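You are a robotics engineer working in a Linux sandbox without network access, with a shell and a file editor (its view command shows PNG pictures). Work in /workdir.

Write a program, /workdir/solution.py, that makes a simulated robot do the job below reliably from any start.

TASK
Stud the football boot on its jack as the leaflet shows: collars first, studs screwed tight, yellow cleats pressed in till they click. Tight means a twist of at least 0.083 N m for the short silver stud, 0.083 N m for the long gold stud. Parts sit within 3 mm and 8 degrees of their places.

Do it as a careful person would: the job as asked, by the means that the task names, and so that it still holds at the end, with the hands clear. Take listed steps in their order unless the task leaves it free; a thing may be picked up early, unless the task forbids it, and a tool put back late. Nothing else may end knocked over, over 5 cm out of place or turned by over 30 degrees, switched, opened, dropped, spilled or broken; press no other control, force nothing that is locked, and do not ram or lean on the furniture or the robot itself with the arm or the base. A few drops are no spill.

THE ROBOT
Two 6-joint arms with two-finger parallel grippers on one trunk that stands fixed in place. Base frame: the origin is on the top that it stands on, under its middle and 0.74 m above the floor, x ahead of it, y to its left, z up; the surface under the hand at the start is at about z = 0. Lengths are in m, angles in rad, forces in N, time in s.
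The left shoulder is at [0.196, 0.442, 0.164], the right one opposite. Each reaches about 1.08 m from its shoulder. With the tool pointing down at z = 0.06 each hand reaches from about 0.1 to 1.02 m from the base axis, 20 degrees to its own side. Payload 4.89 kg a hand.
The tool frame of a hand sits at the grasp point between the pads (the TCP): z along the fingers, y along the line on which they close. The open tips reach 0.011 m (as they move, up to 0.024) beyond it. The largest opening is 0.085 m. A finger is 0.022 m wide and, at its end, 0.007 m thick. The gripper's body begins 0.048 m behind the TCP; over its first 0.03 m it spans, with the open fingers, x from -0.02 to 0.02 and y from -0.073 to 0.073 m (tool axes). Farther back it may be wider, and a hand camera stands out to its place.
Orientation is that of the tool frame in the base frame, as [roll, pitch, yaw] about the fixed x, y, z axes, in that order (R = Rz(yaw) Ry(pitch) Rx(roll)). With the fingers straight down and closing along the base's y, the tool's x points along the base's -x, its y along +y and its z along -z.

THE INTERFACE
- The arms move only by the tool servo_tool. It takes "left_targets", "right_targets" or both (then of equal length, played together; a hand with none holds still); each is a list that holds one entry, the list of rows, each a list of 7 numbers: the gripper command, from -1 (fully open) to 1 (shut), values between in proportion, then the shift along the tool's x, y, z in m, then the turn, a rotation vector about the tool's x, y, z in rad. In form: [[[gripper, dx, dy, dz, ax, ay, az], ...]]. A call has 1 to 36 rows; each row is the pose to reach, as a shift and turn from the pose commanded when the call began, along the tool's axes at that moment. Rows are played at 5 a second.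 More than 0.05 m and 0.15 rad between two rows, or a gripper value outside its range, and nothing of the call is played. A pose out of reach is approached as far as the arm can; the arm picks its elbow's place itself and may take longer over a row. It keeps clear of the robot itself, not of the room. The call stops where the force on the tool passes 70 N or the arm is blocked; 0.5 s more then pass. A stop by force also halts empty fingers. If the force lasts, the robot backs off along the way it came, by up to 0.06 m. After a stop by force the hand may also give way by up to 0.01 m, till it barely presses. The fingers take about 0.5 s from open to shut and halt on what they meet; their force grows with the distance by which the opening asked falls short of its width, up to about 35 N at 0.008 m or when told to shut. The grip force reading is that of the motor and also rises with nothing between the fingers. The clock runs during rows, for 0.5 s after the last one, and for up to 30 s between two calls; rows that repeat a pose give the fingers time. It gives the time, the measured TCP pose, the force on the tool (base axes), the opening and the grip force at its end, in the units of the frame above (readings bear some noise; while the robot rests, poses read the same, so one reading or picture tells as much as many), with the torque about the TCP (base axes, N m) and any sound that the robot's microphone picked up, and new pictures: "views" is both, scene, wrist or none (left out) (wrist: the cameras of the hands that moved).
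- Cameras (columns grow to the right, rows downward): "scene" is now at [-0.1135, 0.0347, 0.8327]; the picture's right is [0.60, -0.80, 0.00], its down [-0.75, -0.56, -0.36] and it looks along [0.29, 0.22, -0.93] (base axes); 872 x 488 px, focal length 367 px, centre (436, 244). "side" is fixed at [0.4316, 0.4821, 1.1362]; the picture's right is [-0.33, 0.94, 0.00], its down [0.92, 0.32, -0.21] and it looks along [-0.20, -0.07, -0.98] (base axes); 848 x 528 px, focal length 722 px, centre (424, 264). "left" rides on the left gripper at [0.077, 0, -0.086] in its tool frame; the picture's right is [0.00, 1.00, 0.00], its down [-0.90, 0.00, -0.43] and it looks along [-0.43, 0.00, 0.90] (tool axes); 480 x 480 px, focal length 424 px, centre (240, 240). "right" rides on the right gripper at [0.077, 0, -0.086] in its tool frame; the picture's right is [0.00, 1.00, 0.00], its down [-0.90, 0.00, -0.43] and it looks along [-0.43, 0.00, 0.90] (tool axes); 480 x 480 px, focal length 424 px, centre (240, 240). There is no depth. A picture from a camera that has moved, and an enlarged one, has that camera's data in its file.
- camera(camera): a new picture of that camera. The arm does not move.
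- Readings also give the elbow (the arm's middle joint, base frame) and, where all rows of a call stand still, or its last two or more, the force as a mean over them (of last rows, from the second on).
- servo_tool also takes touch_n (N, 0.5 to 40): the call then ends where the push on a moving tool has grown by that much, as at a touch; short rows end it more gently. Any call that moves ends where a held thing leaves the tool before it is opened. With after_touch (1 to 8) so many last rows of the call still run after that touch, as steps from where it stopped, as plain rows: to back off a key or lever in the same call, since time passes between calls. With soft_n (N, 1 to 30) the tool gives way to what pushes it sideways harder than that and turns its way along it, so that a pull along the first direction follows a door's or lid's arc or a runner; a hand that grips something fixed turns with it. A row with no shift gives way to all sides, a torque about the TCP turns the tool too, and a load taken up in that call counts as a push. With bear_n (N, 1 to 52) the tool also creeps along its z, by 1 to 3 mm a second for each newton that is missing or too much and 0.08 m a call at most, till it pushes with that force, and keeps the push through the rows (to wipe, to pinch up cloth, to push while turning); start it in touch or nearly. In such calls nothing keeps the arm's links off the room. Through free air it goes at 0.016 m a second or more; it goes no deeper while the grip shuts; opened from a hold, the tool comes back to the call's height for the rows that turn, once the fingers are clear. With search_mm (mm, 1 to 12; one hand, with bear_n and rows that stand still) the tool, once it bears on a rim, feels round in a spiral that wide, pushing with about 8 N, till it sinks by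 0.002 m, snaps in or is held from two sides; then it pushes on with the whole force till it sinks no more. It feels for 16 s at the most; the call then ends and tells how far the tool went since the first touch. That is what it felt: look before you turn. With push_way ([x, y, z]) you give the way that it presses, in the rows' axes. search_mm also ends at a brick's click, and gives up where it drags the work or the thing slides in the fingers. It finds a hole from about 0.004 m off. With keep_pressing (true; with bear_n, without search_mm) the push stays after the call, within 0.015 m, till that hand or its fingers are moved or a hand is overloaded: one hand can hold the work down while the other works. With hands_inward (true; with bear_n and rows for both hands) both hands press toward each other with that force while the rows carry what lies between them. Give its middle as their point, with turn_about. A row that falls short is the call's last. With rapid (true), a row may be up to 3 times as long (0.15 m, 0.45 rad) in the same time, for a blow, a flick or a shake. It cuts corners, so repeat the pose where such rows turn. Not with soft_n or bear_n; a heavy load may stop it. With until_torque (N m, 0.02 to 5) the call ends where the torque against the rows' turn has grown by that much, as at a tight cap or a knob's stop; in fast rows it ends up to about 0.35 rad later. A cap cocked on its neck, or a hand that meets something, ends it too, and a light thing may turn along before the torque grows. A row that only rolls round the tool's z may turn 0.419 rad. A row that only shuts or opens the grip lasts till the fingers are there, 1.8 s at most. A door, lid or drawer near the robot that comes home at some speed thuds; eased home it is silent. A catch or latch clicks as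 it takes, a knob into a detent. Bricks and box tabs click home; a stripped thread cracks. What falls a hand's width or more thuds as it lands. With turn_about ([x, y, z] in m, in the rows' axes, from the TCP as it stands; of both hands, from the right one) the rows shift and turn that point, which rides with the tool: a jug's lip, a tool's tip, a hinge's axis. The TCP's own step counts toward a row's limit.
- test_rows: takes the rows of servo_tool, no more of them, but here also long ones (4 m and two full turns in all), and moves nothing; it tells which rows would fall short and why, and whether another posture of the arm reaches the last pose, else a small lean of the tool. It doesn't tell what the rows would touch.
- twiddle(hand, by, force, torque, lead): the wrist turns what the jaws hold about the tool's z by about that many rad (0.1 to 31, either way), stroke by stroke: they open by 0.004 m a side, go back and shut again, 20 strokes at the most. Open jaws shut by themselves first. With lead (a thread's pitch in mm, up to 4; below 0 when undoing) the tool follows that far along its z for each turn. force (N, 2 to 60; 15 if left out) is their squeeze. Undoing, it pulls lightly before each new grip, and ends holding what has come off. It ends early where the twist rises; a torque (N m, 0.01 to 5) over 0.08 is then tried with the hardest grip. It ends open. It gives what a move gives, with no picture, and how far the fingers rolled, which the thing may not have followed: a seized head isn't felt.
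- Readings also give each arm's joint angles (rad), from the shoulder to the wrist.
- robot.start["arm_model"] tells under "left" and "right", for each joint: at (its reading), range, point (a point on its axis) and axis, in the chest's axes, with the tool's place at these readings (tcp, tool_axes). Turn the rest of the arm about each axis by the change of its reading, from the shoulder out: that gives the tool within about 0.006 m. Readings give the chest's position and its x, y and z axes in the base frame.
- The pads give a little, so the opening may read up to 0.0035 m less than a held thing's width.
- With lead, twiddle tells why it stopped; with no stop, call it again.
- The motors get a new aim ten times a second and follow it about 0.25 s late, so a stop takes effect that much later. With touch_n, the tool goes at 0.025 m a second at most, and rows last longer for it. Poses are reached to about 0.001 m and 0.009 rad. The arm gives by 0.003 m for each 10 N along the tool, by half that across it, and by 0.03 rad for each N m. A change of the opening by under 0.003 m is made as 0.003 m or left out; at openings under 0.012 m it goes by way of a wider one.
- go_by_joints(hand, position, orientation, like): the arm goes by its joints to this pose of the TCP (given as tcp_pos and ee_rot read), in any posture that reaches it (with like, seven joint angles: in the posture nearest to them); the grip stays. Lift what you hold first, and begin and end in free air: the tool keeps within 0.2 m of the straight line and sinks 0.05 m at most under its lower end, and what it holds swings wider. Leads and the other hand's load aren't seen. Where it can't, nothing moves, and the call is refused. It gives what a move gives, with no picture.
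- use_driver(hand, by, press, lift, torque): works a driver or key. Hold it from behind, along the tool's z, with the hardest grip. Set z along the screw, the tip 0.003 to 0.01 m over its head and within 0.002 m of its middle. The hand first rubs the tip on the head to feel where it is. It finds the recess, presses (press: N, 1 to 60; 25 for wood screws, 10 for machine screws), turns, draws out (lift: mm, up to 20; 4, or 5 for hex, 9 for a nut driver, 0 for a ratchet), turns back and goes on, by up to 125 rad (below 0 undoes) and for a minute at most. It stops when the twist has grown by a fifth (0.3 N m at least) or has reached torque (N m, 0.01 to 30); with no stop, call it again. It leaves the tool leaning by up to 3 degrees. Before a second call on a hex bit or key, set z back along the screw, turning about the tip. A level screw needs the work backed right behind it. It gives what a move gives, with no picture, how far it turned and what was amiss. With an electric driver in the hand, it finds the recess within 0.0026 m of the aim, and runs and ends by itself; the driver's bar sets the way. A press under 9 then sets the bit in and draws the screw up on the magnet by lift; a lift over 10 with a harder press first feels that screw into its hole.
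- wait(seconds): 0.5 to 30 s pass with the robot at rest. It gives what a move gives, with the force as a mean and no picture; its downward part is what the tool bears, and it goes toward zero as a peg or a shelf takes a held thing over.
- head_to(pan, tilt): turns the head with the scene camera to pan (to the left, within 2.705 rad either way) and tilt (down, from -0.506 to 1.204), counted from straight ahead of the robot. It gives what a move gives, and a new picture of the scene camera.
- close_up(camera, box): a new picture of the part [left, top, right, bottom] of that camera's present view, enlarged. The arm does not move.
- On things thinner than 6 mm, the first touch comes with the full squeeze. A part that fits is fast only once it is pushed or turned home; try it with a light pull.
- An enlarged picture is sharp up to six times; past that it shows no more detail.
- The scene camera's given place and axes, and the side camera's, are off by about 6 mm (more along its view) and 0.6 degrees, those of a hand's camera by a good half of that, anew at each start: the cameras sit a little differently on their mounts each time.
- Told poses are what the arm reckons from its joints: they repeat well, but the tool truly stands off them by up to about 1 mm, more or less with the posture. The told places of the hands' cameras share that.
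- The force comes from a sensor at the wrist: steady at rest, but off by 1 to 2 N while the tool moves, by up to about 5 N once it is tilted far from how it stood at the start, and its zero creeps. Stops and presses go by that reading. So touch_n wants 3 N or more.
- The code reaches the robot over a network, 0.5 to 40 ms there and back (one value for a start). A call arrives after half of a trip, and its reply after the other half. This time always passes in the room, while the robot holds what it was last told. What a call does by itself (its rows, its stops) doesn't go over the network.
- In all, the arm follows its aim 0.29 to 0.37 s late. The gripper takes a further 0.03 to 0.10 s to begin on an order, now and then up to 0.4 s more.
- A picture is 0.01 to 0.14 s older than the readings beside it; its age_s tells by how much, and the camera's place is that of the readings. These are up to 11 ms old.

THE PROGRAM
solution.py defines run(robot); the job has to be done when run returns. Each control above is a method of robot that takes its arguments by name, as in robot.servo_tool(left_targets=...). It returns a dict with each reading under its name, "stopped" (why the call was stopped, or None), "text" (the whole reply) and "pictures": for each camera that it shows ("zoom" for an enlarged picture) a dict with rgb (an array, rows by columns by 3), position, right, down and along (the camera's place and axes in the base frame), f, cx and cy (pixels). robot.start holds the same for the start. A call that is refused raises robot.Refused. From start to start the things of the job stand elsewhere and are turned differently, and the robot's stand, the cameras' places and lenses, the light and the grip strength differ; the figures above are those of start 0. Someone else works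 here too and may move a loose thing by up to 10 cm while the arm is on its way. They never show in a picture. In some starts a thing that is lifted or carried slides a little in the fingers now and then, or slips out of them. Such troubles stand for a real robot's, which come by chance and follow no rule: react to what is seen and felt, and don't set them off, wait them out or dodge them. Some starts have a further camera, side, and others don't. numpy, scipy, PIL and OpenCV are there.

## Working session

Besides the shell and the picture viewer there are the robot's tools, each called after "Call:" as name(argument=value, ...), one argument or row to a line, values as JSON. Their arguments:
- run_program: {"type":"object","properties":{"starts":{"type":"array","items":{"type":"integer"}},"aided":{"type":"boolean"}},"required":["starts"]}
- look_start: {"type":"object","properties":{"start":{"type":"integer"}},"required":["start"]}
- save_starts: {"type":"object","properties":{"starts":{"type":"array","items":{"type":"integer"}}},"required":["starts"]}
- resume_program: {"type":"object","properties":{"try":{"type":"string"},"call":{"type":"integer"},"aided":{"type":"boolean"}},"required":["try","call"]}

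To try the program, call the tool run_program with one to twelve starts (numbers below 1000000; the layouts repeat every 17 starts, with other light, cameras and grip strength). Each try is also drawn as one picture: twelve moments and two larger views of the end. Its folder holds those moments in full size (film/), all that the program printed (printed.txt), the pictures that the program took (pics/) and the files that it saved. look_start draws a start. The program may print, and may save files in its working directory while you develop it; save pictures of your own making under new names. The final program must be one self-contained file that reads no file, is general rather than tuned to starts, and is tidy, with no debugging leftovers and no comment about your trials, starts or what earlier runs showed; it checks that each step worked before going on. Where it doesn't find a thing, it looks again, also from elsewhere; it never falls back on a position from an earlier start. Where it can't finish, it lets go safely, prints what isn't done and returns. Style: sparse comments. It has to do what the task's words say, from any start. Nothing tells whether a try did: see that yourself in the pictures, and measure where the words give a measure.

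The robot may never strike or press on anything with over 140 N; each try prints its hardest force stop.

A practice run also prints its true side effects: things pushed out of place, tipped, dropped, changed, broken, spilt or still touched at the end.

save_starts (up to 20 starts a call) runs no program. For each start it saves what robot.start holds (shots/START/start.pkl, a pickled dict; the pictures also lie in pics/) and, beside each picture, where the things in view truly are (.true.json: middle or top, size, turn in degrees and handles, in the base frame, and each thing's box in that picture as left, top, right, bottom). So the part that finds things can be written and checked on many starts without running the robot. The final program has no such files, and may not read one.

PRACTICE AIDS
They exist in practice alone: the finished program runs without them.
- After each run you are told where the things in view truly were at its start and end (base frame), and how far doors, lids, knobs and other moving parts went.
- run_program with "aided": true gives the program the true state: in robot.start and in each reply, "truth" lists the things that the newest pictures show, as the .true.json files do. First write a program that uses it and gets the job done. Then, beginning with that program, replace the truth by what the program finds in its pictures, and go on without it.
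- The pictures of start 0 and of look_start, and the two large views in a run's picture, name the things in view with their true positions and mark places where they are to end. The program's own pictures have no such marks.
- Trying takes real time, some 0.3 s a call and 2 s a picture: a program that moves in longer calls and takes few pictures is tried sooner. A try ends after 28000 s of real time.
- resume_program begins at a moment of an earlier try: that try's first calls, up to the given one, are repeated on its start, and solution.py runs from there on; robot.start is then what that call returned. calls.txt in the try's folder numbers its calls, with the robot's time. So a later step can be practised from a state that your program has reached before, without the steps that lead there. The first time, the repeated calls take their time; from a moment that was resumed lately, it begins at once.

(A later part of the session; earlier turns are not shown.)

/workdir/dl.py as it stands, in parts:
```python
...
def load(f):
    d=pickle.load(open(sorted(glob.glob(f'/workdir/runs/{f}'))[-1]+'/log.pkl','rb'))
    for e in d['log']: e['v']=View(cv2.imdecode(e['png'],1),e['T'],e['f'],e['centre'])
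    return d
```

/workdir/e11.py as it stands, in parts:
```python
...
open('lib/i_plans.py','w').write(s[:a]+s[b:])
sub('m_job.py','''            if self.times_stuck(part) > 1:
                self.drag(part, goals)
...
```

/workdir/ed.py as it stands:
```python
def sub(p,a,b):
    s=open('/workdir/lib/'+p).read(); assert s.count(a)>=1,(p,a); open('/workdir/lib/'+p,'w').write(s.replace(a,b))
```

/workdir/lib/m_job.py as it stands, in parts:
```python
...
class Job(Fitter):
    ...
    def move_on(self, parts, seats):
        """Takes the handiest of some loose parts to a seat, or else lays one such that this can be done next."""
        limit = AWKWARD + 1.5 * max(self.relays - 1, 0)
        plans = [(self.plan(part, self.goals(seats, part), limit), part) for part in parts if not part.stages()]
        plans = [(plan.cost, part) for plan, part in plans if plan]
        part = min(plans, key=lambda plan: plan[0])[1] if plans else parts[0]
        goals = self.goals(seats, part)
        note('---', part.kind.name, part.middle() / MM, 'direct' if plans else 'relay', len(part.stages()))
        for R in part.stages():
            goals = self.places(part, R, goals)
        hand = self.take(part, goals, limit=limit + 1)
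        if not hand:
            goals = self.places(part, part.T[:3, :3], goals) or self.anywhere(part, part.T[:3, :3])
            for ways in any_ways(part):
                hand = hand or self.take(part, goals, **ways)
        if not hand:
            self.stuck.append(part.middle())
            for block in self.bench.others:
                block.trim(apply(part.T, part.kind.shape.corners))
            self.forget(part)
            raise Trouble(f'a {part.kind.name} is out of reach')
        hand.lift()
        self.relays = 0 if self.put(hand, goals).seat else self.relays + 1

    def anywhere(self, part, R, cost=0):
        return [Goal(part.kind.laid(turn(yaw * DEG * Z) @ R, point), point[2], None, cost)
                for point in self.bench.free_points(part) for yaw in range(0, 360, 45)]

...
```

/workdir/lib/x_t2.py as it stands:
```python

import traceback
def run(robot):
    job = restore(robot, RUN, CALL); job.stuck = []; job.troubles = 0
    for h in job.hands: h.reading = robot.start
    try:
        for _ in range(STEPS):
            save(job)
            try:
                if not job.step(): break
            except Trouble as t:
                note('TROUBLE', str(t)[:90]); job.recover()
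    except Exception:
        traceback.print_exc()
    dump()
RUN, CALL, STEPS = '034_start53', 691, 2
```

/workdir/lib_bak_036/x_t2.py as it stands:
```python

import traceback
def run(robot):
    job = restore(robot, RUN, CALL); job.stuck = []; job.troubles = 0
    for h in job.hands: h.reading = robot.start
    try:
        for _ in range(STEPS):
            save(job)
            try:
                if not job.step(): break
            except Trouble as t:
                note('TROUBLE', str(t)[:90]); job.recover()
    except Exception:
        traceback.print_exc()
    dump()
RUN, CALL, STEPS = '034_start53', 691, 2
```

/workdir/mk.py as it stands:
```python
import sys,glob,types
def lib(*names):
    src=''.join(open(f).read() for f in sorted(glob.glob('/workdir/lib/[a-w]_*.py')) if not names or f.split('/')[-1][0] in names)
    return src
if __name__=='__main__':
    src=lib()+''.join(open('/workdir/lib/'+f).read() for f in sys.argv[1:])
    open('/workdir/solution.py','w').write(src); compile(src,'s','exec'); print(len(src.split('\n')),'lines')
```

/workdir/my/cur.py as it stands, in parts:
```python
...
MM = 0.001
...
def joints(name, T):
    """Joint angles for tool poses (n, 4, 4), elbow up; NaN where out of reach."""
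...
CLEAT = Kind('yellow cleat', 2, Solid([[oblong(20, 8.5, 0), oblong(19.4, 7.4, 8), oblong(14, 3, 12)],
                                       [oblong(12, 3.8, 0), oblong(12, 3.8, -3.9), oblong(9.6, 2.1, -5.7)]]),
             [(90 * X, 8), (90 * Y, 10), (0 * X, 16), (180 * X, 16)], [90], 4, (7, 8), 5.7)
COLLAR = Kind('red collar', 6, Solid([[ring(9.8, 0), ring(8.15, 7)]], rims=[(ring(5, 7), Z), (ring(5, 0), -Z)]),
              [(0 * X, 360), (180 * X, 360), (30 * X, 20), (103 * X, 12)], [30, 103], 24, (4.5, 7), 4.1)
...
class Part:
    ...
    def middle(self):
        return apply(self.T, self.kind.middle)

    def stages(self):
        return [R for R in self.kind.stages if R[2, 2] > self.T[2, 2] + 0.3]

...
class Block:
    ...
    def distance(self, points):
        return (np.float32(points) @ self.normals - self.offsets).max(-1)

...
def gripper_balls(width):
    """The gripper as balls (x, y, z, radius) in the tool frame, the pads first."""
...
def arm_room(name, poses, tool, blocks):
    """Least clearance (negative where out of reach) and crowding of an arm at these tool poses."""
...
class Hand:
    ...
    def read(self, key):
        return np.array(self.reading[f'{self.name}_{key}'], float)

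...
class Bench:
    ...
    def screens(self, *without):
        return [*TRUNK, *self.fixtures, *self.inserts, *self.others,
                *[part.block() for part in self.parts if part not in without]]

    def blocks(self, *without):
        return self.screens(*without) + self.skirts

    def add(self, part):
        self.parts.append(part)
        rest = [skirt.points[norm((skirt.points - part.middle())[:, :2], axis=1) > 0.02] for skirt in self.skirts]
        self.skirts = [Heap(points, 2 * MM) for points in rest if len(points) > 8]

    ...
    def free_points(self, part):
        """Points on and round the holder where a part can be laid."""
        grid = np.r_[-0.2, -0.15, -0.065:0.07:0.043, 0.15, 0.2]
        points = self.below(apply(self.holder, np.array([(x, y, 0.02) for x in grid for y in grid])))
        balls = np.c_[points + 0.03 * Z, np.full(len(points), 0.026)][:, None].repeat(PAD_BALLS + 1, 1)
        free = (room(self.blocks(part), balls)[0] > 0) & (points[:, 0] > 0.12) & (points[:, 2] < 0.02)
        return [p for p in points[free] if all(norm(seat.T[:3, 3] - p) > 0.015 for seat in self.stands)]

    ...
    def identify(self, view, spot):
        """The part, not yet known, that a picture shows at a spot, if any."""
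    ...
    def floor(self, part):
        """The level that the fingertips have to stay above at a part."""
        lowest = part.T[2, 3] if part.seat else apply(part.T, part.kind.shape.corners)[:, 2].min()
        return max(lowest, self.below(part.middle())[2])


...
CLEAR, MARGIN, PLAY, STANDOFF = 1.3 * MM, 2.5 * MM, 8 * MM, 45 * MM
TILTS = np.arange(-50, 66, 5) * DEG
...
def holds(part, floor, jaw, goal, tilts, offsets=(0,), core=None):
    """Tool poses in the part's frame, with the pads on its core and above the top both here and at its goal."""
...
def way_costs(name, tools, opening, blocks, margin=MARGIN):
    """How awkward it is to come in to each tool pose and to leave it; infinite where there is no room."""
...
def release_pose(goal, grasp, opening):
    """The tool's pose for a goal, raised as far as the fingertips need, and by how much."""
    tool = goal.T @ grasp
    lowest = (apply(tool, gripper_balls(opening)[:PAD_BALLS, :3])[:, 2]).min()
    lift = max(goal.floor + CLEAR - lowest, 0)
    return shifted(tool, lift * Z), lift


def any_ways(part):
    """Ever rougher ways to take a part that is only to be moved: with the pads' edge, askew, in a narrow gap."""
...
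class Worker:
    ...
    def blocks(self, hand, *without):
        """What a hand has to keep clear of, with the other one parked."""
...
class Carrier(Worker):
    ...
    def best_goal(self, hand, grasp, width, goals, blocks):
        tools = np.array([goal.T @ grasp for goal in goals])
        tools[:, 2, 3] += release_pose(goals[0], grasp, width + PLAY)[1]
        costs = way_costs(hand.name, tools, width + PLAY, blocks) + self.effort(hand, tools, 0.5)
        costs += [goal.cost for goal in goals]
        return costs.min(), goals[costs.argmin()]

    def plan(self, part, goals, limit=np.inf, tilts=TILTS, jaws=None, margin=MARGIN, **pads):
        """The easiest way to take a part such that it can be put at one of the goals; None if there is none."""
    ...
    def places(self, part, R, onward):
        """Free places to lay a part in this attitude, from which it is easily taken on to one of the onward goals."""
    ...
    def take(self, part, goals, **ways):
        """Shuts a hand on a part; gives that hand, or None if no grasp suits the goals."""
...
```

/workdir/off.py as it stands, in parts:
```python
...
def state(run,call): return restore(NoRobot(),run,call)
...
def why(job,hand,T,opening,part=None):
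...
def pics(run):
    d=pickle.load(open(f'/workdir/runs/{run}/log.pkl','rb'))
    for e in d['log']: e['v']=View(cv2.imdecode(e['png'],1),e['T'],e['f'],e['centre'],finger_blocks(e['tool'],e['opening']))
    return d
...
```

```bash
cd /workdir && cat lib/d_space.py
```

```text
# --------------------------------------------------------------- obstacles

WAYS = unit(np.array([d for d in itertools.product(range(-2, 3), repeat=3) if np.gcd.reduce(d) == 1], float))
FAR = 0.03


class Block:
    """A convex obstacle: the hull of some corners, grown by a margin."""

    def __init__(self, corners, T=np.eye(4), margin=0.0):
        hull = ConvexHull(corners)
        corners = apply(T, hull.points[hull.vertices])
        normals = np.unique(np.vstack([WAYS, hull.equations[:, :3]]).round(4), axis=0) @ T[:3, :3].T
        self.normals, self.offsets = np.float32(normals.T), np.float32((corners @ normals.T).max(0) + margin)
        self.low, self.high = corners.min(0) - margin, corners.max(0) + margin

    def distance(self, points):
        return (np.float32(points) @ self.normals - self.offsets).max(-1)

    def trim(self, points):
        """Pulls in the face just behind which these points lie, as they are known to be outside."""
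        heights = (points @ self.normals - self.offsets).min(0)
        if -7 * MM < heights.max() < 0:
            self.offsets[heights.argmax()] += heights.max()

    def hides(self, points, eye):
        hidden, rays, middle = np.zeros(len(points), bool), points - eye, (self.low + self.high) / 2 - eye
        share = (rays @ middle / (rays * rays).sum(1)).clip(0, 1)
        near = norm(share[:, None] * rays - middle, axis=1) < norm(self.high - self.low) / 2
        start, end = (np.float32(p) @ self.normals - self.offsets for p in (points[near], eye))
        t, entering = start / (start - end + np.float32(1e-12)), end < start
        hidden[near] = np.where(entering, t, 0).max(1).clip(0) < np.where(entering, 1, t).min(1).clip(None, 1)
        return hidden


class Heap(Block):
    """An obstacle from some points down to the bench."""

    def __init__(self, points, margin):
        super().__init__(np.vstack([points, points * [1, 1, 0]]), margin=margin)
        self.points = points


def box(x, y, z):
    return np.array(list(itertools.product(x, y, z)), float) * MM


def drum(radius, low, high, n=12):
    return np.vstack([ring(radius, low, n), ring(radius, high, n)]) * MM


def rod(a, b, radius):
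    return Block(np.vstack([end + radius * WAYS[::3] for end in (a, b)]), margin=0.1 * radius)


def room(blocks, balls):
    """For each set of balls (n, m, 4): its least clearance, and how crowded it is."""
    least, crowding = np.full(len(balls), FAR), np.zeros(len(balls))
    points, radii = balls[..., :3], balls[..., 3]
    low, high = points - radii[..., None] - FAR, points + radii[..., None] + FAR
    lowest, highest = low.min((0, 1)), high.max((0, 1))
    for block in blocks:
        if (lowest > block.high).any() or (highest < block.low).any():
            continue
        near = ((low < block.high) & (high > block.low)).all(-1)
        clear = np.full(near.shape, FAR)
        clear[near] = block.distance(points[near]) - radii[near]
        least = np.minimum(least, clear.min(1))
        for group in (clear[:, :PAD_BALLS], clear[:, PAD_BALLS:]):
            crowding += np.exp(-group.min(1).clip(0) / (4 * MM))
    return least, crowding


def tip_of(width):
    """How far the fingertips reach beyond the TCP at this opening."""
    return np.sqrt(0.057 ** 2 - (width / 2 - 0.0054) ** 2) - 0.0326


def finger_blocks(T, width):
    w, tip = width / 2 / MM, tip_of(width) / MM
    pad = box((-11, 11), (w + 0.3, w + 7), (tip - 38, tip - 0.5))
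    rest = np.vstack([box((-7.5, 7.5), (w + 7, w + 13.5), [tip - 6]), box((-12, 12), (w, w + 32), [tip - 42]),
                      box((-18, 18), (w - 12, w + 45), [tip - 75])])
    return [Block(corners * (1, side, 1), T) for corners in (pad, rest) for side in (1, -1)]


def arm_blocks(name, T, margin=0.0):
    chain = forward(name, np.nan_to_num(joints(name, [T])))[1][0]
    links = ((0, 0.07), (1, 0.075), (2, 0.055), (3, 0.055), (4, 0.055))
    shoulder = rod(chain[0], SHOULDER * MIRROR[name][:3], 0.08 + margin)
    return [shoulder, *[rod(chain[i], chain[i + 1], r + margin) for i, r in links]]


def idle_blocks(name, T):
    return arm_blocks(name, T, 0.025) + [Block(box((-60, 110), (-80, 80), (-240, 25)), T, 0.025)]


PAD_BALLS = 40


def gripper_balls(width):
    """The gripper as balls (x, y, z, radius) in the tool frame, the pads first."""
    w, tip = width / 2 / MM, tip_of(width) / MM
    pad = [(x, w + y, tip, 0) for x in (-11, 0, 11) for y in (0, 7)] + [(x, w + 3.5, tip - 8, 0) for x in (-11, 11)]
    pad += [(x, w + 3.5, tip - z, 3.8) for x in (-7.2, 0, 7.2) for z in (3.8, 12, 22, 32)]
    side = [(x, w + 13.5, tip - 6, 0.5) for x in (-7.5, 7.5)]
    side += [(0, w + 6 + 18 * t, tip - 14 - 35 * t, 8.5) for t in np.linspace(0, 1, 5)]
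    side += [(0, (w + 24) * (1 - t) + (56 + 0.2 * w) * t, -26 - 42 * t, 11) for t in np.linspace(0.2, 1, 5)]
    side += [(x, (w + 6) * (1 - t) + 12 * t, tip - 64 - 20 * t, 12) for x in (-8, 8) for t in (0, 1)]
    side += [(0, 27, -78, 22), (-46, 8, -90, 12), (-46, 8, -112, 12), (-55, 17, -80, 2), (18, 17, -106, 16),
             (-18, 17, -106, 16)]
    middle = [(0, 0, -76, 24), (81, 0, -98, 26), (50, 0, -112, 20), (0, 0, -120, 40), (0, 0, -150, 42)]
    flip = np.array([1, -1, 1, 1])
    return np.vstack([pad, pad * flip, side, side * flip, middle]) * MM


# Link, place along it and radius: seven balls for the wrist, nine for the arm and two for the shoulder.
LINK_BALLS = [(5, 0.6, 48), (5, 0, 62), (5, -0.27, 58), (4, 0.5, 50), (4, 0, 62), (4, -0.27, 58), (3, -0.2, 58),
              (3, 0.5, 50), (3, 0, 62), (2, 0.75, 50), (2, 0.5, 50), (2, 0.25, 55), (1, 1, 70), (1, 0, 75),
              (0, 0.75, 65), (0, 0.5, 70), (0, 0.25, 72), (0, 0, 97)]


def arm_balls(name, q, tool):
    """The tool's balls and the arm's, in the base frame, for joint angles (n, 6)."""
    T, chain = forward(name, np.nan_to_num(q))
    link, share, radius = np.array(LINK_BALLS).T
    link = link.astype(int)
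    centres = np.concatenate([tool[:, :3] @ T[:, :3, :3].transpose(0, 2, 1) + T[:, None, :3, 3],
                              chain[:, link] + share[:, None] * (chain[:, link + 1] - chain[:, link])], 1)
    radii = np.broadcast_to(np.r_[tool[:, 3], radius * MM], centres.shape[:2])
    return np.dstack([centres, radii])


TABLE = Block(box((-900, 1500), (-1500, 1500), (-500, 0)))
TRUNK = [Block(drum(52, 0, 80)), Block(box((-140, 78), (-25, 25), (80, 108))),
         rod(np.array([0, 0, 0.1]), np.array([-0.08, 0, 0.85]), 0.03),
         *[Block(drum(80, 0, 235), pose(SHOULDER * MIRROR[name][:3] * [1, 1, 0])) for name in MIRROR]]


def arm_room(name, poses, tool, blocks):
    """Least clearance (negative where out of reach) and crowding of an arm at these tool poses."""
    q = joints(name, poses)
    balls = arm_balls(name, q, tool)
    least, crowding = room(blocks, balls[:, :-2])
    bulk, links = balls[:, np.flatnonzero(tool[:, 3] > 8 * MM), None], balls[:, None, -11:]
    own = (norm(bulk[..., :3] - links[..., :3], axis=-1) - bulk[..., 3] - links[..., 3]).min((1, 2)) + 5 * MM
    free = joint_room(q)
    return (np.where(free > 0, np.minimum(least, own), -1.0),
            crowding + np.exp(-free.clip(0) / 0.05) + np.exp(-own.clip(0) / 0.01))


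def line(A, B, step=0.04, angle=0.13):
    d, a = gap(A, B)
    n = max(1, int(np.ceil(max(d / step, a / angle))))
    return [between(A, B, (i + 1) / n) for i in range(n)]


def swing(name, A, B):
    """Poses from A to B with the joints moving evenly."""
    q = joints(name, [A, B])
    if np.isnan(q).any():
        return line(A, B)
    fine = forward(name, np.linspace(*q, 21))[0]
    d, a = np.max([gap(*pair) for pair in zip(fine, fine[1:])], 0)
    return [*forward(name, np.linspace(*q, int(20 * max(d / 0.044, a / 0.135)) + 2))[0][1:-1], B]


def back(T, distance):
    return T @ pose((0, 0, -distance))


def route(name, start, goal, tool, blocks):
    """A free way out from the start, across, and in to the goal. None if there is none."""
    def slack(poses, ends):
        """0 or more where the room is ample, -1 where it is the least that will do."""
        ample = np.min([c + 0.15 * gap(np.array(poses), end)[0] for end, c in ends], 0).clip(None, 0.02)
        return ((arm_room(name, poses, tool, blocks)[0] - ample) / (0.8 * ample.clip(0) + 2 * MM)).min()

    def exits(T, end):
        found = [(0.0, [T])]
        for distance, height in itertools.product((0, 0.03, 0.06, 0.11), (0, 0.1, 0.2, 0.3, 0.42)):
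            B = back(T, distance)
            if height > B[2, 3] + 0.03 or distance > height:
                up = shifted(B, max(height - B[2, 3], 0) * Z)
                poses = [T, *line(T, B, 0.02), *line(B, up)]
                found.append((slack(poses, [end]), poses))
        return [way for way in found if way[0] > -1]

    ends = list(zip((start, goal), arm_room(name, [start, goal], tool, blocks)[0].clip(-0.1)))
    pairs = [(len(a) + len(b) + gap(a[-1], b[-1])[0] / 0.04, min(s, t), a, b)
             for s, a in exits(start, ends[0]) for t, b in exits(goal, ends[1])]
    best = (-1, None)
    for _, free, a, b in sorted(pairs, key=lambda pair: pair[0]):
        for across in (swing(name, a[-1], b[-1]), line(a[-1], b[-1])) if free > best[0] else ():
            halves = [between(P, Q, 0.5) for P, Q in zip([a[-1], *across], across)]
            least = min(free, slack(across + halves, ends))
            if least > best[0] and not (abs(np.diff(joints(name, [a[-1], *across]), axis=0)) > 0.4).any():
                best = (least, [*a[1:], *across, *b[-2::-1]])
            if best[0] > -0.2:
                return best[1]
    return best[1]
```

```bash
cd /workdir && sed -n 215,242p runs/037_start73/notes.txt | cut -c1-170; echo; sed -n 36,56p runs/037_start75/notes.txt | cut -c1-150; sed -n 240,262p runs/037_start75/notes.txt | cut -c1-150; sed -n '322,400p' runs/037_start75/notes.txt | cut -c1-150
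```

```text
483 probe [0.,0.,0.] -0.22 [-0.1,0.3,0.7]
484 put lift 0.70 [-0.1,0.3,0.6] [-1.3,0.3,-1.6] tilt 39.64 [378.5,224.1,118.]
487 recheck red col [93.,25.,22.,17.,14.] [-0.1,-0.4,0.] 2.24
487 STATE  t 932.80 MB 269
499 resync 1.25
502 resync 1.21
511 found red col [116.3,588.5,9.] lean 99.60 False
511 searched 0
511 STATE  t 971.90 MB 269
511 --- red collar [116.3,588.5,9.] relay 1
514 recheck red col [94.,20.,55.,34.,12.] [0.5,0.1,-0.] 4.07
517 pick left cost 5.57 tilt -43.79 w 19.60 19.20 [1.2,1.,-0.3]
518 TROUBLE no free way
518 STATE  t 996.50 MB 269
521 put lift 0.00 [-0.4,-0.5,-0.2] [1.,1.1,0.3] tilt -43.83 [120.3,588.3,9.5]
523 STATE  t 1016.80 MB 269
525 found red col [116.2,588.2,9.] lean 99.66 False
525 STATE  t 1021.30 MB 269
525 --- red collar [116.2,588.2,9.] relay 1
527 recheck red col [88.,25.,68.,43.,36.] [-0.5,0.2,-0.] 1.36
530 TROUBLE stopped in row 3 (left hand): the force on the tool passed its limit at 70 N (the readings
531 STATE  t 1045.20 MB 269
531 --- red collar [115.7,588.4,8.9] relay 1
534 recheck red col [26.,2.,3.,10.,10.] [7.7,-1.,0.] 8.20
534 TROUBLE a red collar is not where it should be
535 STATE  t 1058.30 MB 269
539 found red col [114.1,550.9,9.] lean 99.76 False
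539 STATE  t 1061.30 MB 269

161 recheck short s [71.,14.,-4.,6.,1.] [-0.,-0.6,-0.] 15.70
161 STATE  t 266.40 MB 272
161 --- long gold stud [547.3,-272.3,6.5] relay 0
164 recheck long go [81.,34.,16.,65.,57.] [0.1,-0.2,-0.] 0.41
167 pick right cost 2.70 tilt 0.00 w 15.00 14.80 [-0.1,-0.5,0.7]
169 DROP long gold stud [453.7,-202.,84.6]
170 TROUBLE dropped on purpose
170 STATE  t 293.30 MB 272
171 found long go [454.8,-201.1,6.5] lean 90.00 False
171 STATE  t 293.30 MB 272
171 --- yellow cleat [467.7,-204.3,4.3] relay 0
174 recheck yellow  [45.,8.,10.,79.,38.] [7.8,-0.7,0.] 3.06
174 TROUBLE a yellow cleat is not where it should be
174 STATE  t 304.00 MB 272
176 found yellow  [478.6,-209.1,4.3] lean 90.00 False
176 STATE  t 307.20 MB 272
176 --- yellow cleat [302.8,-113.9,4.3] relay 0
179 recheck yellow  [88.,39.,10.,71.,46.] [-0.2,0.,0.] 0.08
182 pick right cost 4.31 tilt 30.00 w 20.00 19.60 [0.3,0.5,2.]
184 DROP yellow cleat [377.8,-170.9,73.3]
185 TROUBLE dropped on purpose
535 recheck red col [88.,32.,57.,37.,31.] [0.,0.1,0.] 4.44
538 pick left cost 4.16 tilt -0.15 w 19.60 18.30 [0.6,0.,0.2]
540 DROP red collar [194.8,-40.9,135.1]
541 TROUBLE dropped on purpose
541 STATE  t 1093.90 MB 272
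544 found red col [192.4,-62.8,3.5] lean 176.90 False
544 STATE  t 1093.90 MB 272
544 --- red collar [192.4,-62.8,3.5] relay 2
547 recheck red col [91.,12.,71.,41.,35.] [0.5,-0.4,-0.] 3.05
550 pick left cost 4.83 tilt -37.87 w 19.60 19.60 [-0.3,0.4,-0.8]
555 put lift 5.70 [0.2,0.1,0.2] [0.8,-1.,1.5] tilt 40.00 [143.8,-43.9,9.5]
557 STATE  t 1141.10 MB 272
560 found red col [149.8,-36.9,3.5] lean 177.05 False
560 STATE  t 1156.30 MB 272
560 --- red collar [149.8,-36.9,3.5] relay 2
562 recheck red col [93.,36.,69.,39.,13.] [-0.,0.3,0.] 2.55
562 TROUBLE no free way
562 STATE  t 1168.60 MB 272
562 --- red collar [149.9,-36.6,3.5] relay 2
565 recheck red col [92.,13.,62.,37.,30.] [-0.1,-0.5,-0.] 2.07
568 pick left cost 6.34 tilt -35.64 w 19.60 19.20 [0.5,-0.8,1.2]
569 TROUBLE no free way
569 STATE  t 1198.40 MB 272
683 --- red collar [495.,-307.,3.5] direct 0
686 recheck red col [89.,28.,68.,41.,37.] [0.5,0.,0.] 4.01
689 pick right cost 4.06 tilt -0.89 w 19.60 17.60 [0.,0.,0.6]
691 DROP red collar [426.1,-122.8,159.8]
692 TROUBLE dropped on purpose
692 STATE  t 1476.70 MB 272
693 found red col [420.8,-131.9,9.] lean 98.75 False
693 STATE  t 1476.70 MB 272
693 --- red collar [420.8,-131.9,9.] relay 1
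696 recheck red col [93.,22.,59.,39.,30.] [-0.1,-0.3,-0.] 3.62
699 pick right cost 4.49 tilt -28.21 w 19.60 19.20 [0.1,-0.8,2.1]
703 put lift 0.00 [-0.5,-1.,0.8] [0.5,0.7,1.6] tilt -24.93 [411.4,-309.,25.6]
705 STATE  t 1504.30 MB 272
707 found red col [409.5,-308.3,25.] lean 99.74 False
707 STATE  t 1507.00 MB 272
707 --- red collar [409.5,-308.3,25.] relay 1
709 recheck red col [90.,25.,64.,45.,31.] [0.2,0.7,-0.] 0.67
712 pick right cost 3.56 tilt 54.94 w 19.60 18.30 [-1.7,-4.7,-1.5]
717 put lift 0.00 [-0.4,-1.,0.6] [0.2,-0.7,-0.1] tilt -14.92 [495.2,-304.7,4.9]
719 STATE  t 1541.00 MB 272
721 found red col [494.,-308.3,3.5] lean 0.18 False
721 STATE  t 1543.40 MB 272
721 --- red collar [494.,-308.3,3.5] direct 0
724 recheck red col [88.,28.,69.,42.,37.] [0.4,-0.2,0.] 2.44
727 pick right cost 4.07 tilt -0.76 w 19.60 18.10 [0.8,-0.6,0.9]
730 hold 0.87 [0.1,-0.1,0.1] [0.2,0.9,0.3] 18.10
730 seat 0.95 [0.4,0.,-0.]
733 probe [0.,0.,0.] -0.04 [-0.2,-1.,1.]
734 put lift 0.00 [-0.2,-1.,0.5] [0.2,0.8,0.7] tilt -0.92 [379.3,-76.6,118.]
738 recheck red col [88.,25.,64.,43.,38.] [0.,-0.7,0.] 1.46
738 STATE  t 1570.50 MB 272
769 found yellow  [368.4,-113.,10.] lean 90.00 False
769 searched 0
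769 STATE  t 1625.10 MB 272
769 --- yellow cleat [368.4,-113.,10.] relay 0
772 recheck yellow  [80.,36.,10.,62.,38.] [-0.1,-0.4,0.] 0.30
776 pick right cost 3.48 tilt 40.00 w 17.70 18.10 [1.5,1.3,0.6]
780 put lift 0.00 [0.5,-1.2,1.1] [1.8,1.6,0.5] tilt 39.99 [410.8,-303.6,26.]
782 STATE  t 1653.80 MB 272
784 found yellow  [408.8,-306.6,26.] lean 90.00 False
784 STATE  t 1655.70 MB 272
784 --- yellow cleat [408.8,-306.6,26.] relay 0
787 recheck yellow  [83.,32.,13.,90.,77.] [0.2,-0.3,0.] 1.54
790 pick right cost 1.98 tilt -0.00 w 8.50 8.40 [0.,0.3,0.3]
794 put lift 0.00 [0.6,-0.7,0.8] [0.2,0.1,0.5] tilt 0.23 [410.7,-303.6,26.]
796 STATE  t 1679.60 MB 272
798 found yellow  [409.9,-306.9,26.] lean 90.00 False
798 STATE  t 1681.70 MB 272
798 --- yellow cleat [409.9,-306.9,26.] relay 0
800 recheck yellow  [83.,32.,13.,90.,79.] [0.1,0.1,0.] 0.85
803 pick right cost 1.98 tilt -0.00 w 8.50 8.40 [0.1,0.3,0.4]
807 put lift 0.00 [0.5,-0.8,0.7] [0.5,-0.1,0.5] tilt 0.11 [410.7,-303.6,26.]
809 STATE  t 1702.80 MB 272
811 found yellow  [409.7,-307.3,26.] lean 90.00 False
811 STATE  t 1704.90 MB 272
811 --- yellow cleat [409.7,-307.3,26.] relay 0
813 recheck yellow  [83.,32.,13.,90.,79.] [-0.,0.3,0.] 0.45
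816 pick right cost 1.98 tilt -0.00 w 8.50 8.40 [0.3,0.1,0.7]
820 put lift 0.00 [0.1,-1.1,0.6] [0.3,0.,0.8] tilt 0.11 [410.7,-303.6,26.]
822 STATE  t 1726.20 MB 272
824 found yellow  [409.3,-306.9,26.] lean 90.00 False
824 STATE  t 1728.30 MB 272
824 --- yellow cleat [409.3,-306.9,26.] relay 0
826 recheck yellow  [83.,31.,13.,91.,80.] [0.2,-0.2,0.] 0.72
829 pick right cost 1.98 tilt -0.00 w 8.50 8.40 [0.,0.2,0.6]
833 put lift 0.00 [0.3,-0.9,0.8] [0.,0.2,0.8] tilt -0.00 [410.7,-303.6,26.]
835 STATE  t 1749.10 MB 272
837 found yellow  [409.6,-307.2,26.] lean 90.00 False
837 STATE  t 1751.20 MB 272
837 --- yellow cleat [409.6,-307.2,26.] relay 0
839 recheck yellow  [82.,32.,13.,89.,78.] [-0.1,0.2,0.] 0.34
842 pick right cost 1.98 tilt -0.00 w 8.50 8.40 [0.,0.,0.7]
846 put lift 0.00 [0.2,-0.8,0.2] [0.5,0.2,0.9] tilt -0.23 [410.7,-303.6,26.]
848 STATE  t 1772.40 MB 272
850 found yellow  [409.1,-307.5,26.] lean 90.00 False
850 STATE  t 1774.70 MB 272
850 --- yellow cleat [409.1,-307.5,26.] relay 0
852 recheck yellow  [82.,31.,13.,90.,80.] [-0.,0.1,0.] 1.55
855 pick right cost 1.98 tilt -0.00 w 8.50 8.40 [0.1,-0.3,0.9]
```

```bash
cd /workdir && cat > dg.py <<'E'
from off import *
job=state('037_start75',798); b=job.bench
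p=[p for p in b.parts if p.kind is CLEAT and p.seat is None][0]
print(p.T.round(3), p.stages(), job.relays)
print([(q.kind.name[:7],(q.middle()/MM).round(),bool(q.seat)) for q in b.parts if q.kind is not COLLAR])
goals=job.goals(b.stands,p); print(len(goals),[g.T[:3,3].round(3) for g in goals])
for jaw in CLEAT.jaws:
    print(jaw.round(),len(holds(p,b.floor(p),jaw,goals[0],TILTS)))
    for c,g in holds(p,b.floor(p),jaw,goals[0],TILTS)[:4]:
        w=np.ptp(CLEAT.shape.corners@jaw)
        for h in job.hands: print('  ',round(c,1),h.name,way_costs(h.name,np.array([p.T@g]),w+PLAY,job.blocks(h,p)),job.best_goal(h,g,w,goals,job.blocks(h,p))[0], [why(job,h,release_pose(go,g,w+PLAY)[0],w+PLAY,p) for go in goals])
print(len(job.places(p,p.T[:3,:3],goals)))
E
python3 dg.py | cut -c1-220
python3 - <<'E'
import pickle,numpy as np
np.set_printoptions(precision=3,suppress=True)
d=pickle.load(open('/workdir/runs/037_start73/log.pkl','rb')); print(d.keys())
for t in d['trace']:
    if 526<=t['n']<=532:
        r=t['reply']; a=t['args']; print(t['n'],t['name'],{k:(np.array(v).shape if 'targets' in k else v) for k,v in a.items()}, r.get('left_tcp_pos'), r.get('left_ee_rot'), r.get('left_ft_force'), r.get('left_ft_torque'), r.get('left_joint angles'), r.get('stopped'))
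E
```

```text
[[-0.     0.871 -0.491  0.411]
 [-0.    -0.491 -0.871 -0.304]
 [-1.     0.     0.     0.026]
 [ 0.     0.     0.     1.   ]] [] 2
[('long go', array([ 285., -242.,   19.]), True), ('short s', array([ 345., -242.,   17.]), True), ('short s', array([ 346., -290.,   16.]), True), ('short s', array([ 345., -191.,   17.]), True), ('yellow ', array([ 406
2 [array([ 0.405, -0.266,  0.016]), array([ 0.405, -0.266,  0.016])]
[1. 0. 0.] 0
[0. 1. 0.] 6
   1.8 right [inf] inf ['joint [0.1 0.9 2.9 4.6 1.7 0.1]', 'joint [ 0.   0.5  1.8  1.4  1.5 -3.1]']
   1.8 left [inf] inf ['fix0:b85:0 fix14:b95:-15 fix15:b95:-10 part:b95:-4 part:b95:-9 parked0:b90:-60 parked1:b90:-67', 'fix0:b4:1 other0:b97:-32 other2:b95:-34']
   1.9 right [inf] inf ['joint [0.1 0.6 2.9 4.3 1.7 0.1]', 'joint [ 0.   0.4  1.9  1.5  1.5 -3.1]']
   1.9 left [inf] inf ['fix0:b4:1 fix14:b95:-0 part:b95:1 parked0:b90:-55 parked1:b90:-68', 'fix0:b4:1 other0:b97:-47 other2:b95:-17']
   1.8 right [inf] inf ['joint [0.1 0.4 2.9 4.  1.6 0.1]', 'joint [ 0.   0.4  1.9  1.6  1.5 -3.1]']
   1.8 left [inf] inf ['fix0:b4:1 parked0:b90:-48 parked1:b91:-67', 'fix0:b4:1 other0:b97:-50 other2:b95:1']
   1.7 right [inf] inf ['joint [0.1 0.2 2.8 3.7 1.6 0.1]', 'joint [ 0.   0.3  2.   1.7  1.5 -3.1]']
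   1.7 left [inf] inf ['fix0:b4:1 parked0:b90:-38 parked1:b91:-58', 'fix0:b4:1 other0:b95:-40']
[-1.  0.  0.] 0
[-0. -1.  0.] 2
   1.3 right [inf] 1.2264465964251359 ['joint [ 0.1  0.   2.7  3.2  1.6 -3.1]', 'fix0:b0:1']
   1.3 left [inf] inf ['fix0:b0:1 parked0:b90:-3 parked1:b91:-29', 'fix0:b0:1 other0:b95:-13']
   1.6 right [inf] 1.2256879953891717 ['joint [ 0.1  0.1  2.8  3.4  1.6 -3.1]', 'fix0:b0:1']
   1.6 left [inf] inf ['fix0:b0:1 parked0:b90:-21 parked1:b91:-45', 'fix0:b0:1 other0:b95:-28']
0
dict_keys(['log', 'trace'])
526 servo_tool {'left_targets': (1, 25, 7)} [0.1072, 0.6064, 0.0739] [-2.869, 0.256, 3.041] [-0.7, 0.0, -1.2] [-0.06, -0.1, 0.04] [-2.14, -0.525, 0.0, 2.62, 1.723, 1.546, -2.281] None
527 close_up {'camera': 'left', 'box': [159.0, 164.0, 309.0, 314.0]} None None None None None None
528 servo_tool {'left_targets': (1, 2, 7)} [0.0998, 0.6075, 0.0729] [-2.883, 0.358, 3.067] [-1.0, -0.6, -0.9] [0.04, -0.14, 0.07] [-2.262, -0.506, 0.0, 2.618, 1.679, 1.504, -2.398] None
529 servo_tool {'left_targets': (1, 13, 7), 'touch_n': 7} [0.1139, 0.5942, 0.0323] [-2.883, 0.356, 3.067] [-1.1, -0.1, -0.5] [-0.02, -0.13, 0.07] [-2.25, -0.459, 0.0, 2.726, 1.834, 1.499, -2.386] None
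530 servo_tool {'left_targets': (1, 5, 7)} [0.1126, 0.5951, 0.0341] [-2.882, 0.358, 3.067] [-1.2, -0.4, -0.9] [-0.01, -0.17, 0.08] [-2.251, -0.459, 0.0, 2.721, 1.827, 1.501, -2.389] stopped in row 3 (left hand): the force on the tool passed its limit at 70 N (the readings are from after the stop); the commanded pose is now the measured one
531 servo_tool {'left_targets': (1, 5, 7)} [0.0982, 0.6075, 0.0748] [-2.881, 0.356, 3.067] [-1.2, -0.4, -1.3] [-0.01, -0.18, 0.06] [-2.265, -0.51, 0.0, 2.613, 1.67, 1.506, -2.402] None
532 servo_tool {'left_targets': (1, 3, 7)} [0.0983, 0.6075, 0.0747] [-2.882, 0.358, 3.066] [-1.3, -0.3, -1.2] [-0.02, -0.19, 0.06] [-2.265, -0.51, 0.0, 2.613, 1.67, 1.506, -2.402] None
```

```bash
cd /workdir && cat > dg.py <<'E'
from off import *
job=state('037_start75',798); b=job.bench
p=[p for p in b.parts if p.kind is CLEAT and p.seat is None][0]
goals=job.goals(b.stands,p); h=job.hands[0]
print((np.array(b.free_points(p))/MM).round())
for jaw in CLEAT.jaws[1::2]:
  for go in goals:
    for c,g in holds(p,b.floor(p),jaw,go,TILTS):
        w=np.ptp(CLEAT.shape.corners@jaw); T=p.T@g
        print(jaw.round(),round(c,1),'z here',T[:3,2].round(2),'x',T[:3,0].round(2),'z goal',(go.T@g)[2,2].round(2),why(job,h,T,w+PLAY,p),'|',job.best_goal(h,g,w,goals,job.blocks(h,p))[0])
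E
python3 dg.py | cut -c1-220
```

```text
[[ 145. -306.    0.]
 [ 145. -263.    0.]
 [ 145. -220.    0.]
 [ 145. -177.    0.]
 [ 145.  -91.    0.]
 [ 146.  -41.    0.]
 [ 195. -441.    0.]
 [ 195. -391.    0.]
 [ 195. -306.    0.]
 [ 195. -263.    0.]
 [ 195. -220.    0.]
 [ 195. -177.    0.]
 [ 195.  -91.    0.]
 [ 196.  -41.    0.]
 [ 280. -441.    0.]
 [ 280. -391.    0.]
 [ 280.  -91.    0.]
 [ 281.  -41.    0.]
 [ 323. -391.    0.]
 [ 323. -306.   16.]
 [ 323. -263.   16.]
 [ 323. -220.   16.]
 [ 323. -177.   16.]
 [ 323.  -91.    0.]
 [ 366. -306.   16.]
 [ 366. -263.   16.]
 [ 366. -220.   16.]
 [ 366. -177.   16.]
 [ 366.  -91.    0.]
 [ 409. -391.    0.]
 [ 409. -306.   16.]
 [ 409. -177.   16.]
 [ 409.  -91.    0.]
 [ 495. -441.    0.]
 [ 495. -391.    0.]
 [ 495. -306.    0.]
 [ 495. -263.    0.]
 [ 495. -220.    0.]
 [ 495. -177.    0.]
 [ 545. -442.    0.]
 [ 545. -392.    0.]
 [ 545. -307.    0.]
 [ 545. -264.    0.]
 [ 545. -221.    0.]
 [ 545. -178.    0.]]
[0. 1. 0.] 1.8 z here [ 0.32  0.56 -0.77] x [0.38 0.67 0.64] z goal -0.64 joint [-0.7 -0.1  2.8  2.5  0.9  1.4] | inf
[0. 1. 0.] 1.9 z here [ 0.35  0.62 -0.71] x [0.35 0.62 0.71] z goal -0.71 joint [-0.7 -0.1  2.8  2.5  0.8  1.3] | inf
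[0. 1. 0.] 1.8 z here [ 0.38  0.67 -0.64] x [0.32 0.56 0.77] z goal -0.77 joint [-0.8 -0.1  2.8  2.4  0.7  1.1] | inf
[0. 1. 0.] 1.7 z here [ 0.4   0.71 -0.57] x [0.28 0.5  0.82] z goal -0.82 joint [-0.9 -0.   2.8  2.3  0.7  1. ] | inf
[0. 1. 0.] 1.6 z here [ 0.42  0.75 -0.5 ] x [0.25 0.44 0.87] z goal -0.87 joint [-0.9  0.   2.8  2.2  0.6  0.9] | inf
[0. 1. 0.] 1.3 z here [ 0.44  0.79 -0.42] x [0.21 0.37 0.91] z goal -0.91 joint [-1.   0.1  2.8  2.1  0.6  0.7] | inf
[0. 1. 0.] 1.8 z here [ 0.32  0.56 -0.77] x [0.38 0.67 0.64] z goal -0.64 joint [-0.7 -0.1  2.8  2.5  0.9  1.4] | inf
[0. 1. 0.] 1.9 z here [ 0.35  0.62 -0.71] x [0.35 0.62 0.71] z goal -0.71 joint [-0.7 -0.1  2.8  2.5  0.8  1.3] | inf
[0. 1. 0.] 1.8 z here [ 0.38  0.67 -0.64] x [0.32 0.56 0.77] z goal -0.77 joint [-0.8 -0.1  2.8  2.4  0.7  1.1] | inf
[0. 1. 0.] 1.7 z here [ 0.4   0.71 -0.57] x [0.28 0.5  0.82] z goal -0.82 joint [-0.9 -0.   2.8  2.3  0.7  1. ] | inf
[0. 1. 0.] 1.6 z here [ 0.42  0.75 -0.5 ] x [0.25 0.44 0.87] z goal -0.87 joint [-0.9  0.   2.8  2.2  0.6  0.9] | inf
[0. 1. 0.] 1.3 z here [ 0.44  0.79 -0.42] x [0.21 0.37 0.91] z goal -0.91 joint [-1.   0.1  2.8  2.1  0.6  0.7] | inf
[-0. -1.  0.] 1.3 z here [ 0.44  0.79 -0.42] x [-0.21 -0.37 -0.91] z goal -0.91 joint [-1.   0.1  2.8  2.1  0.6 -2.4] | 1.2264465964251359
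[-0. -1.  0.] 1.6 z here [ 0.42  0.75 -0.5 ] x [-0.25 -0.44 -0.87] z goal -0.87 joint [-0.9  0.   2.8  2.2  0.6 -2.3] | 1.2256879953891717
[-0. -1.  0.] 1.3 z here [ 0.44  0.79 -0.42] x [-0.21 -0.37 -0.91] z goal -0.91 joint [-1.   0.1  2.8  2.1  0.6 -2.4] | 1.2264465964251359
[-0. -1.  0.] 1.6 z here [ 0.42  0.75 -0.5 ] x [-0.25 -0.44 -0.87] z goal -0.87 joint [-0.9  0.   2.8  2.2  0.6 -2.3] | 1.2256879953891715
```

```bash
cd /workdir && python3 - <<'E'
from ed import sub
sub('m_job.py', '''        if not hand:
            goals = self.places(part, part.T[:3, :3], goals) or self.anywhere(part, part.T[:3, :3])
            for ways in any_ways(part):
                hand = hand or self.take(part, goals, **ways)
''', '''        for goals, ways in () if hand else self.detours(part, goals):
            if hand := self.take(part, goals, **ways):
                break
''')
sub('m_job.py', '''    def anywhere(self, part, R, cost=0):''', '''    def detours(self, part, goals):
        """Other goals for a part that can't be taken straight to these, each with a way to take it."""
        places = self.places(part, part.T[:3, :3], goals)
        if self.relays and not places:
            yield self.anywhere(part, np.eye(3)), {}
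        places = places or self.anywhere(part, part.T[:3, :3])
        for ways in any_ways(part):
            yield places, ways

    def anywhere(self, part, R, cost=0):''')
E
sed -n 425,445p runs/037_start76/notes.txt | cut -c1-150
cat > dg.py <<'E'
from off import *
import time,collections
job=state('037_start75',798); b=job.bench
p=[p for p in b.parts if p.kind is CLEAT and p.seat is None][0]
t=time.time(); pl=job.plan(p,job.anywhere(p,np.eye(3))); print('75', pl and (pl.cost,pl.hand.name,(pl.T@pl.grasp)[:3,2].round(2)),time.time()-t)
job=state('037_start76',1647); b=job.bench
p=[p for p in b.parts if p.kind is CLEAT and p.seat is None][0]
print(p.T.round(3), b.boot[:3,3], [((o.low/MM).round(),(o.high/MM).round()) for o in b.others if o.distance(p.middle()[None]).min()<.15])
goals=job.anywhere(p,p.T[:3,:3])
for ways in any_ways(p)[4:5]:
  res=[]
  for jaw in ways['jaws']:
    for c,g in holds(p,b.floor(p),jaw,goals[0],TILTS,offsets=ways.get('offsets',(0,))):
        w=np.ptp(CLEAT.shape.corners@jaw); T=p.T@g
        for h in job.hands:
            q=joints(h.name,[T])
            res.append((arm_room(h.name,[T],gripper_balls(w+PLAY),job.blocks(h,p))[0][0],h,T,w))
  res.sort(key=lambda r:-r[0])
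  for r,h,T,w in res[:14]: print(round(r/MM,1),h.name,T[:3,2].round(2),T[:3,0].round(2),round(w/MM),why(job,h,T,w+PLAY,p), way_costs(h.name,T[None].copy(),w+PLAY,job.blocks(h,p),-.0015))
E
python3 dg.py | cut -c1-220
```

```text
1637 resync 1.46
1643 resync 1.30
1647 found yellow  [456.5,101.2,4.3] lean 90.00 False
1647 searched 0
1647 STATE  t 2843.30 MB 278
1647 --- yellow cleat [456.5,101.2,4.3] relay 0
1647 TROUBLE a yellow cleat is out of reach
1647 STATE  t 2843.30 MB 278
1648 found yellow  [456.5,101.2,4.3] lean 90.00 False
1648 STATE  t 2843.30 MB 278
1648 --- yellow cleat [456.5,101.2,4.3] relay 0
1648 TROUBLE a yellow cleat is out of reach
1648 STATE  t 2843.30 MB 278
1649 found yellow  [456.5,101.2,4.3] lean 90.00 False
1649 STATE  t 2843.30 MB 278
1649 --- yellow cleat [456.5,101.2,4.3] relay 0
1649 TROUBLE a yellow cleat is out of reach
1649 STATE  t 2843.30 MB 278
1650 found yellow  [456.5,101.2,4.3] lean 90.00 False
1650 STATE  t 2843.30 MB 278
75 (np.float64(3.983376909058177), 'right', array([ 0.25,  0.44, -0.87])) 0.20093393325805664Traceback (most recent call last):
  File "/workdir/dg.py", line 7, in <module>
    p=[p for p in b.parts if p.kind is CLEAT and p.seat is None][0]
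      ~~~~~~~~~~~~~~~~~~~~~~~~~~~~~~~~~~~~~~~~~~~~~~~~~~~~~~~~~~^^^
IndexError: list index out of range
```

```bash
cd /workdir && sed -i "s/^p=\[p for p in b.parts if p.kind is CLEAT and p.seat is None\]\[0\]\$/p=([p for p in b.parts if p.kind is CLEAT and p.seat is None] or [None])[0]/" dg.py && python3 - <<'E'
s=open('dg.py').read()
s=s.replace("job=state('037_start76',1647); b=job.bench\n","job=state('037_start76',1647); b=job.bench\nv=pic(pics('037_start76'),1647); v.screens+=b.screens(); b.add(b.identify(v,np.array([.4565,.1012,.006]))); cv2.imwrite('my/a.png',v.rgb[...,::-1])\n")
open('dg.py','w').write(s)
E
python3 dg.py | cut -c1-250
```

```text
75 (np.float64(3.983376909058177), 'right', array([ 0.25,  0.44, -0.87])) 0.19339990615844727
[[-0.255  0.    -0.967  0.46 ]
 [-0.967 -0.     0.255  0.1  ]
 [ 0.     1.     0.     0.004]
 [ 0.     0.     0.     1.   ]] [0.4053 0.1599 0.    ] [(array([459.,  11.,  -3.]), array([702., 466., 270.]))]
-8.1 right [-0.26 -0.   -0.97] [-0.97 -0.    0.26] 21 table:b0:2 fix15:b54:-3 fix20:b41:-7 fix22:b8:-8 other0:b81:-8 part:b85:2 part:b85:1 part:b86:2 part:b85:-2 part:b85:-0 [inf]
-8.1 left [-0.26 -0.   -0.97] [-0.97 -0.    0.26] 21 table:b0:2 fix15:b54:-3 fix20:b41:-7 fix22:b8:-8 other0:b81:-8 part:b85:2 part:b85:1 part:b86:2 part:b85:-2 part:b85:-0 [inf]
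-8.2 right [-0.25  0.07 -0.97] [-0.93  0.25  0.26] 20 table:b0:2 fix14:b78:3 fix15:b77:-4 fix20:b5:-6 fix22:b12:-7 part:b85:0 other0:b59:-8 part:b85:-4 part:b86:-3 part:b85:-8 [inf]
-8.2 left [-0.25  0.07 -0.97] [-0.93  0.25  0.26] 20 table:b0:2 fix14:b78:3 fix15:b77:-4 fix20:b5:-6 fix22:b12:-7 part:b85:0 other0:b59:-8 part:b85:-4 part:b86:-3 part:b85:-8 [inf]
-9.9 right [-0.17 -0.   -0.98] [-0.98 -0.    0.17] 21 table:b0:2 fix15:b84:-10 fix16:b56:2 fix20:b41:-7 fix22:b8:-8 part:b85:1 part:b85:-2 part:b60:3 other0:b81:1 part:b85:-3 part:b60:-1 part:b85:-7 part:b60:-4 part:b85:-10 part:b85:-6 part:b82:2 par
-9.9 left [-0.17 -0.   -0.98] [-0.98 -0.    0.17] 21 table:b0:2 fix15:b84:-10 fix16:b56:2 fix20:b41:-7 fix22:b8:-8 part:b85:1 part:b85:-2 part:b60:3 other0:b81:1 part:b85:-3 part:b60:-1 part:b85:-7 part:b60:-4 part:b85:-10 part:b85:-6 part:b82:2 part
-10.2 right [-0.25 -0.07 -0.97] [-0.93 -0.25  0.26] 21 table:b0:2 fix15:b54:-7 fix16:b48:-0 fix20:b42:-6 fix22:b8:-7 part:b85:-0 other0:b81:-8 part:b85:-5 part:b60:3 part:b85:-10 part:b85:3 part:b85:0 [inf]
-10.2 left [-0.25 -0.07 -0.97] [-0.93 -0.25  0.26] 21 table:b0:2 fix15:b54:-7 fix16:b48:-0 fix20:b42:-6 fix22:b8:-7 part:b85:-0 other0:b81:-8 part:b85:-5 part:b60:3 part:b85:-10 part:b85:3 part:b85:0 [inf]
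-10.3 right [-0.22  0.13 -0.97] [-0.84  0.48  0.26] 21 table:b0:2 fix14:b73:-8 fix15:b78:-10 fix16:b85:1 fix20:b4:-3 fix22:b16:-5 other0:b59:-8 part:b85:-0 part:b85:0 part:b86:-6 part:b85:-3 part:b78:1 part:b82:3 [inf]
-10.3 left [-0.22  0.13 -0.97] [-0.84  0.48  0.26] 21 table:b0:2 fix14:b73:-8 fix15:b78:-10 fix16:b85:1 fix20:b4:-3 fix22:b16:-5 other0:b59:-8 part:b85:-0 part:b85:0 part:b86:-6 part:b85:-3 part:b78:1 part:b82:3 [inf]
-11.6 right [ 0.21  0.79 -0.57] [0.15 0.55 0.82] 18 table:b0:2 fix0:b94:3 fix14:b82:-10 fix15:b77:1 fix20:b25:2 fix22:b23:2 other0:b49:-12 other3:b95:-11 part:b86:2 part:b85:0 part:b85:-4 part:b95:-8 [inf]
-11.6 left [ 0.21  0.79 -0.57] [0.15 0.55 0.82] 18 table:b0:2 fix14:b82:-10 fix15:b77:1 fix20:b25:2 fix22:b23:2 other0:b49:-12 part:b86:2 part:b85:0 part:b85:-4 own-9 [inf]
-12.2 right [-0.22 -0.13 -0.97] [-0.83 -0.49  0.26] 21 table:b0:2 fix14:b85:2 fix15:b54:-11 fix16:b49:-12 fix20:b40:-4 fix22:b8:-4 part:b85:0 part:b85:2 part:b56:3 other0:b81:-4 part:b85:-5 part:b60:0 part:b60:-2 part:b85:-9 part:b85:-3 part:b85:-8 [
-12.2 left [-0.22 -0.13 -0.97] [-0.83 -0.49  0.26] 21 table:b0:2 fix14:b85:2 fix15:b54:-11 fix16:b49:-12 fix20:b40:-4 fix22:b8:-4 part:b85:0 part:b85:2 part:b56:3 other0:b81:-4 part:b85:-5 part:b60:0 part:b60:-2 part:b85:-9 part:b85:-3 part:b85:-8 [i
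```

```bash
cd /workdir && sed -i "\$ s/.*/RUN, CALL, STEPS = '037_start75', 798, 6/" lib/x_t2.py && python3 mk.py x_dev.py x_t2.py
```

```text
2057 lines
```

Call:
resume_program(
  try="037_start75",
  call=798,
  aided=true,
)

```text
start 75: the program ran to its end; ended at 2598 s after 706 calls; force stops 0; side effects: none; picture: runs/038_start75/film.png
truly, at the start (base frame, m): red stud collar middle [0.285, 0.19, 0.02], turned -90.0 degrees; red stud collar middle [0.299, 0.235, 0.016], turned -125.0 degrees; red stud collar middle [0.305, 0.289, 0.012], turned -87.0 degrees; red stud collar middle [0.345, 0.19, 0.02], turned -90.0 degrees; red stud collar middle [0.345, 0.24, 0.02], turned -90.0 degrees; red stud collar middle [0.345, 0.29, 0.02], turned -90.0 degrees; short silver stud middle [0.212, -0.116, 0.006], turned 57.0 degrees; short silver stud middle [0.423, -0.424, 0.006], turned -72.0 degrees; short silver stud middle [0.188, -0.344, 0.006], turned -48.0 degrees; short silver stud middle [0.215, 0.014, 0.006], turned 163.0 degrees; long gold stud middle [0.125, -0.154, 0.006], turned -24.0 degrees; long gold stud middle [0.547, -0.272, 0.006], turned 92.0 degrees; yellow cleat middle [0.467, -0.204, 0.004], turned -136.0 degrees; yellow cleat middle [0.302, -0.113, 0.004], turned -85.0 degrees; leaflet middle [0.564, 0.096, 0.133], turned -93.0 degrees
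truly, at the end (base frame, m): red stud collar middle [0.338, 0.084, 0.122], turned -134.0 degrees; red stud collar middle [0.381, -0.026, 0.122], turned -24.0 degrees; red stud collar middle [0.336, -0.076, 0.122], turned -168.0 degrees; red stud collar middle [0.378, -0.076, 0.122], turned -29.0 degrees; red stud collar middle [0.372, 0.084, 0.122], turned -88.0 degrees; red stud collar middle [0.329, -0.026, 0.122], turned -6.0 degrees; short silver stud middle [0.285, -0.291, 0.016], turned -105.0 degrees; short silver stud middle [0.335, -0.076, 0.125], turned 149.0 degrees; short silver stud middle [0.381, -0.026, 0.125], turned -69.0 degrees; short silver stud middle [0.329, -0.026, 0.125], turned 96.0 degrees; long gold stud middle [0.284, -0.24, 0.019], turned 105.0 degrees; long gold stud middle [0.285, -0.189, 0.019], turned -161.0 degrees; yellow cleat middle [0.405, -0.215, 0.019], turned -89.0 degrees; yellow cleat middle [0.405, -0.265, 0.019], turned 90.0 degrees; leaflet middle [0.564, 0.096, 0.133], turned -93.0 degrees
```

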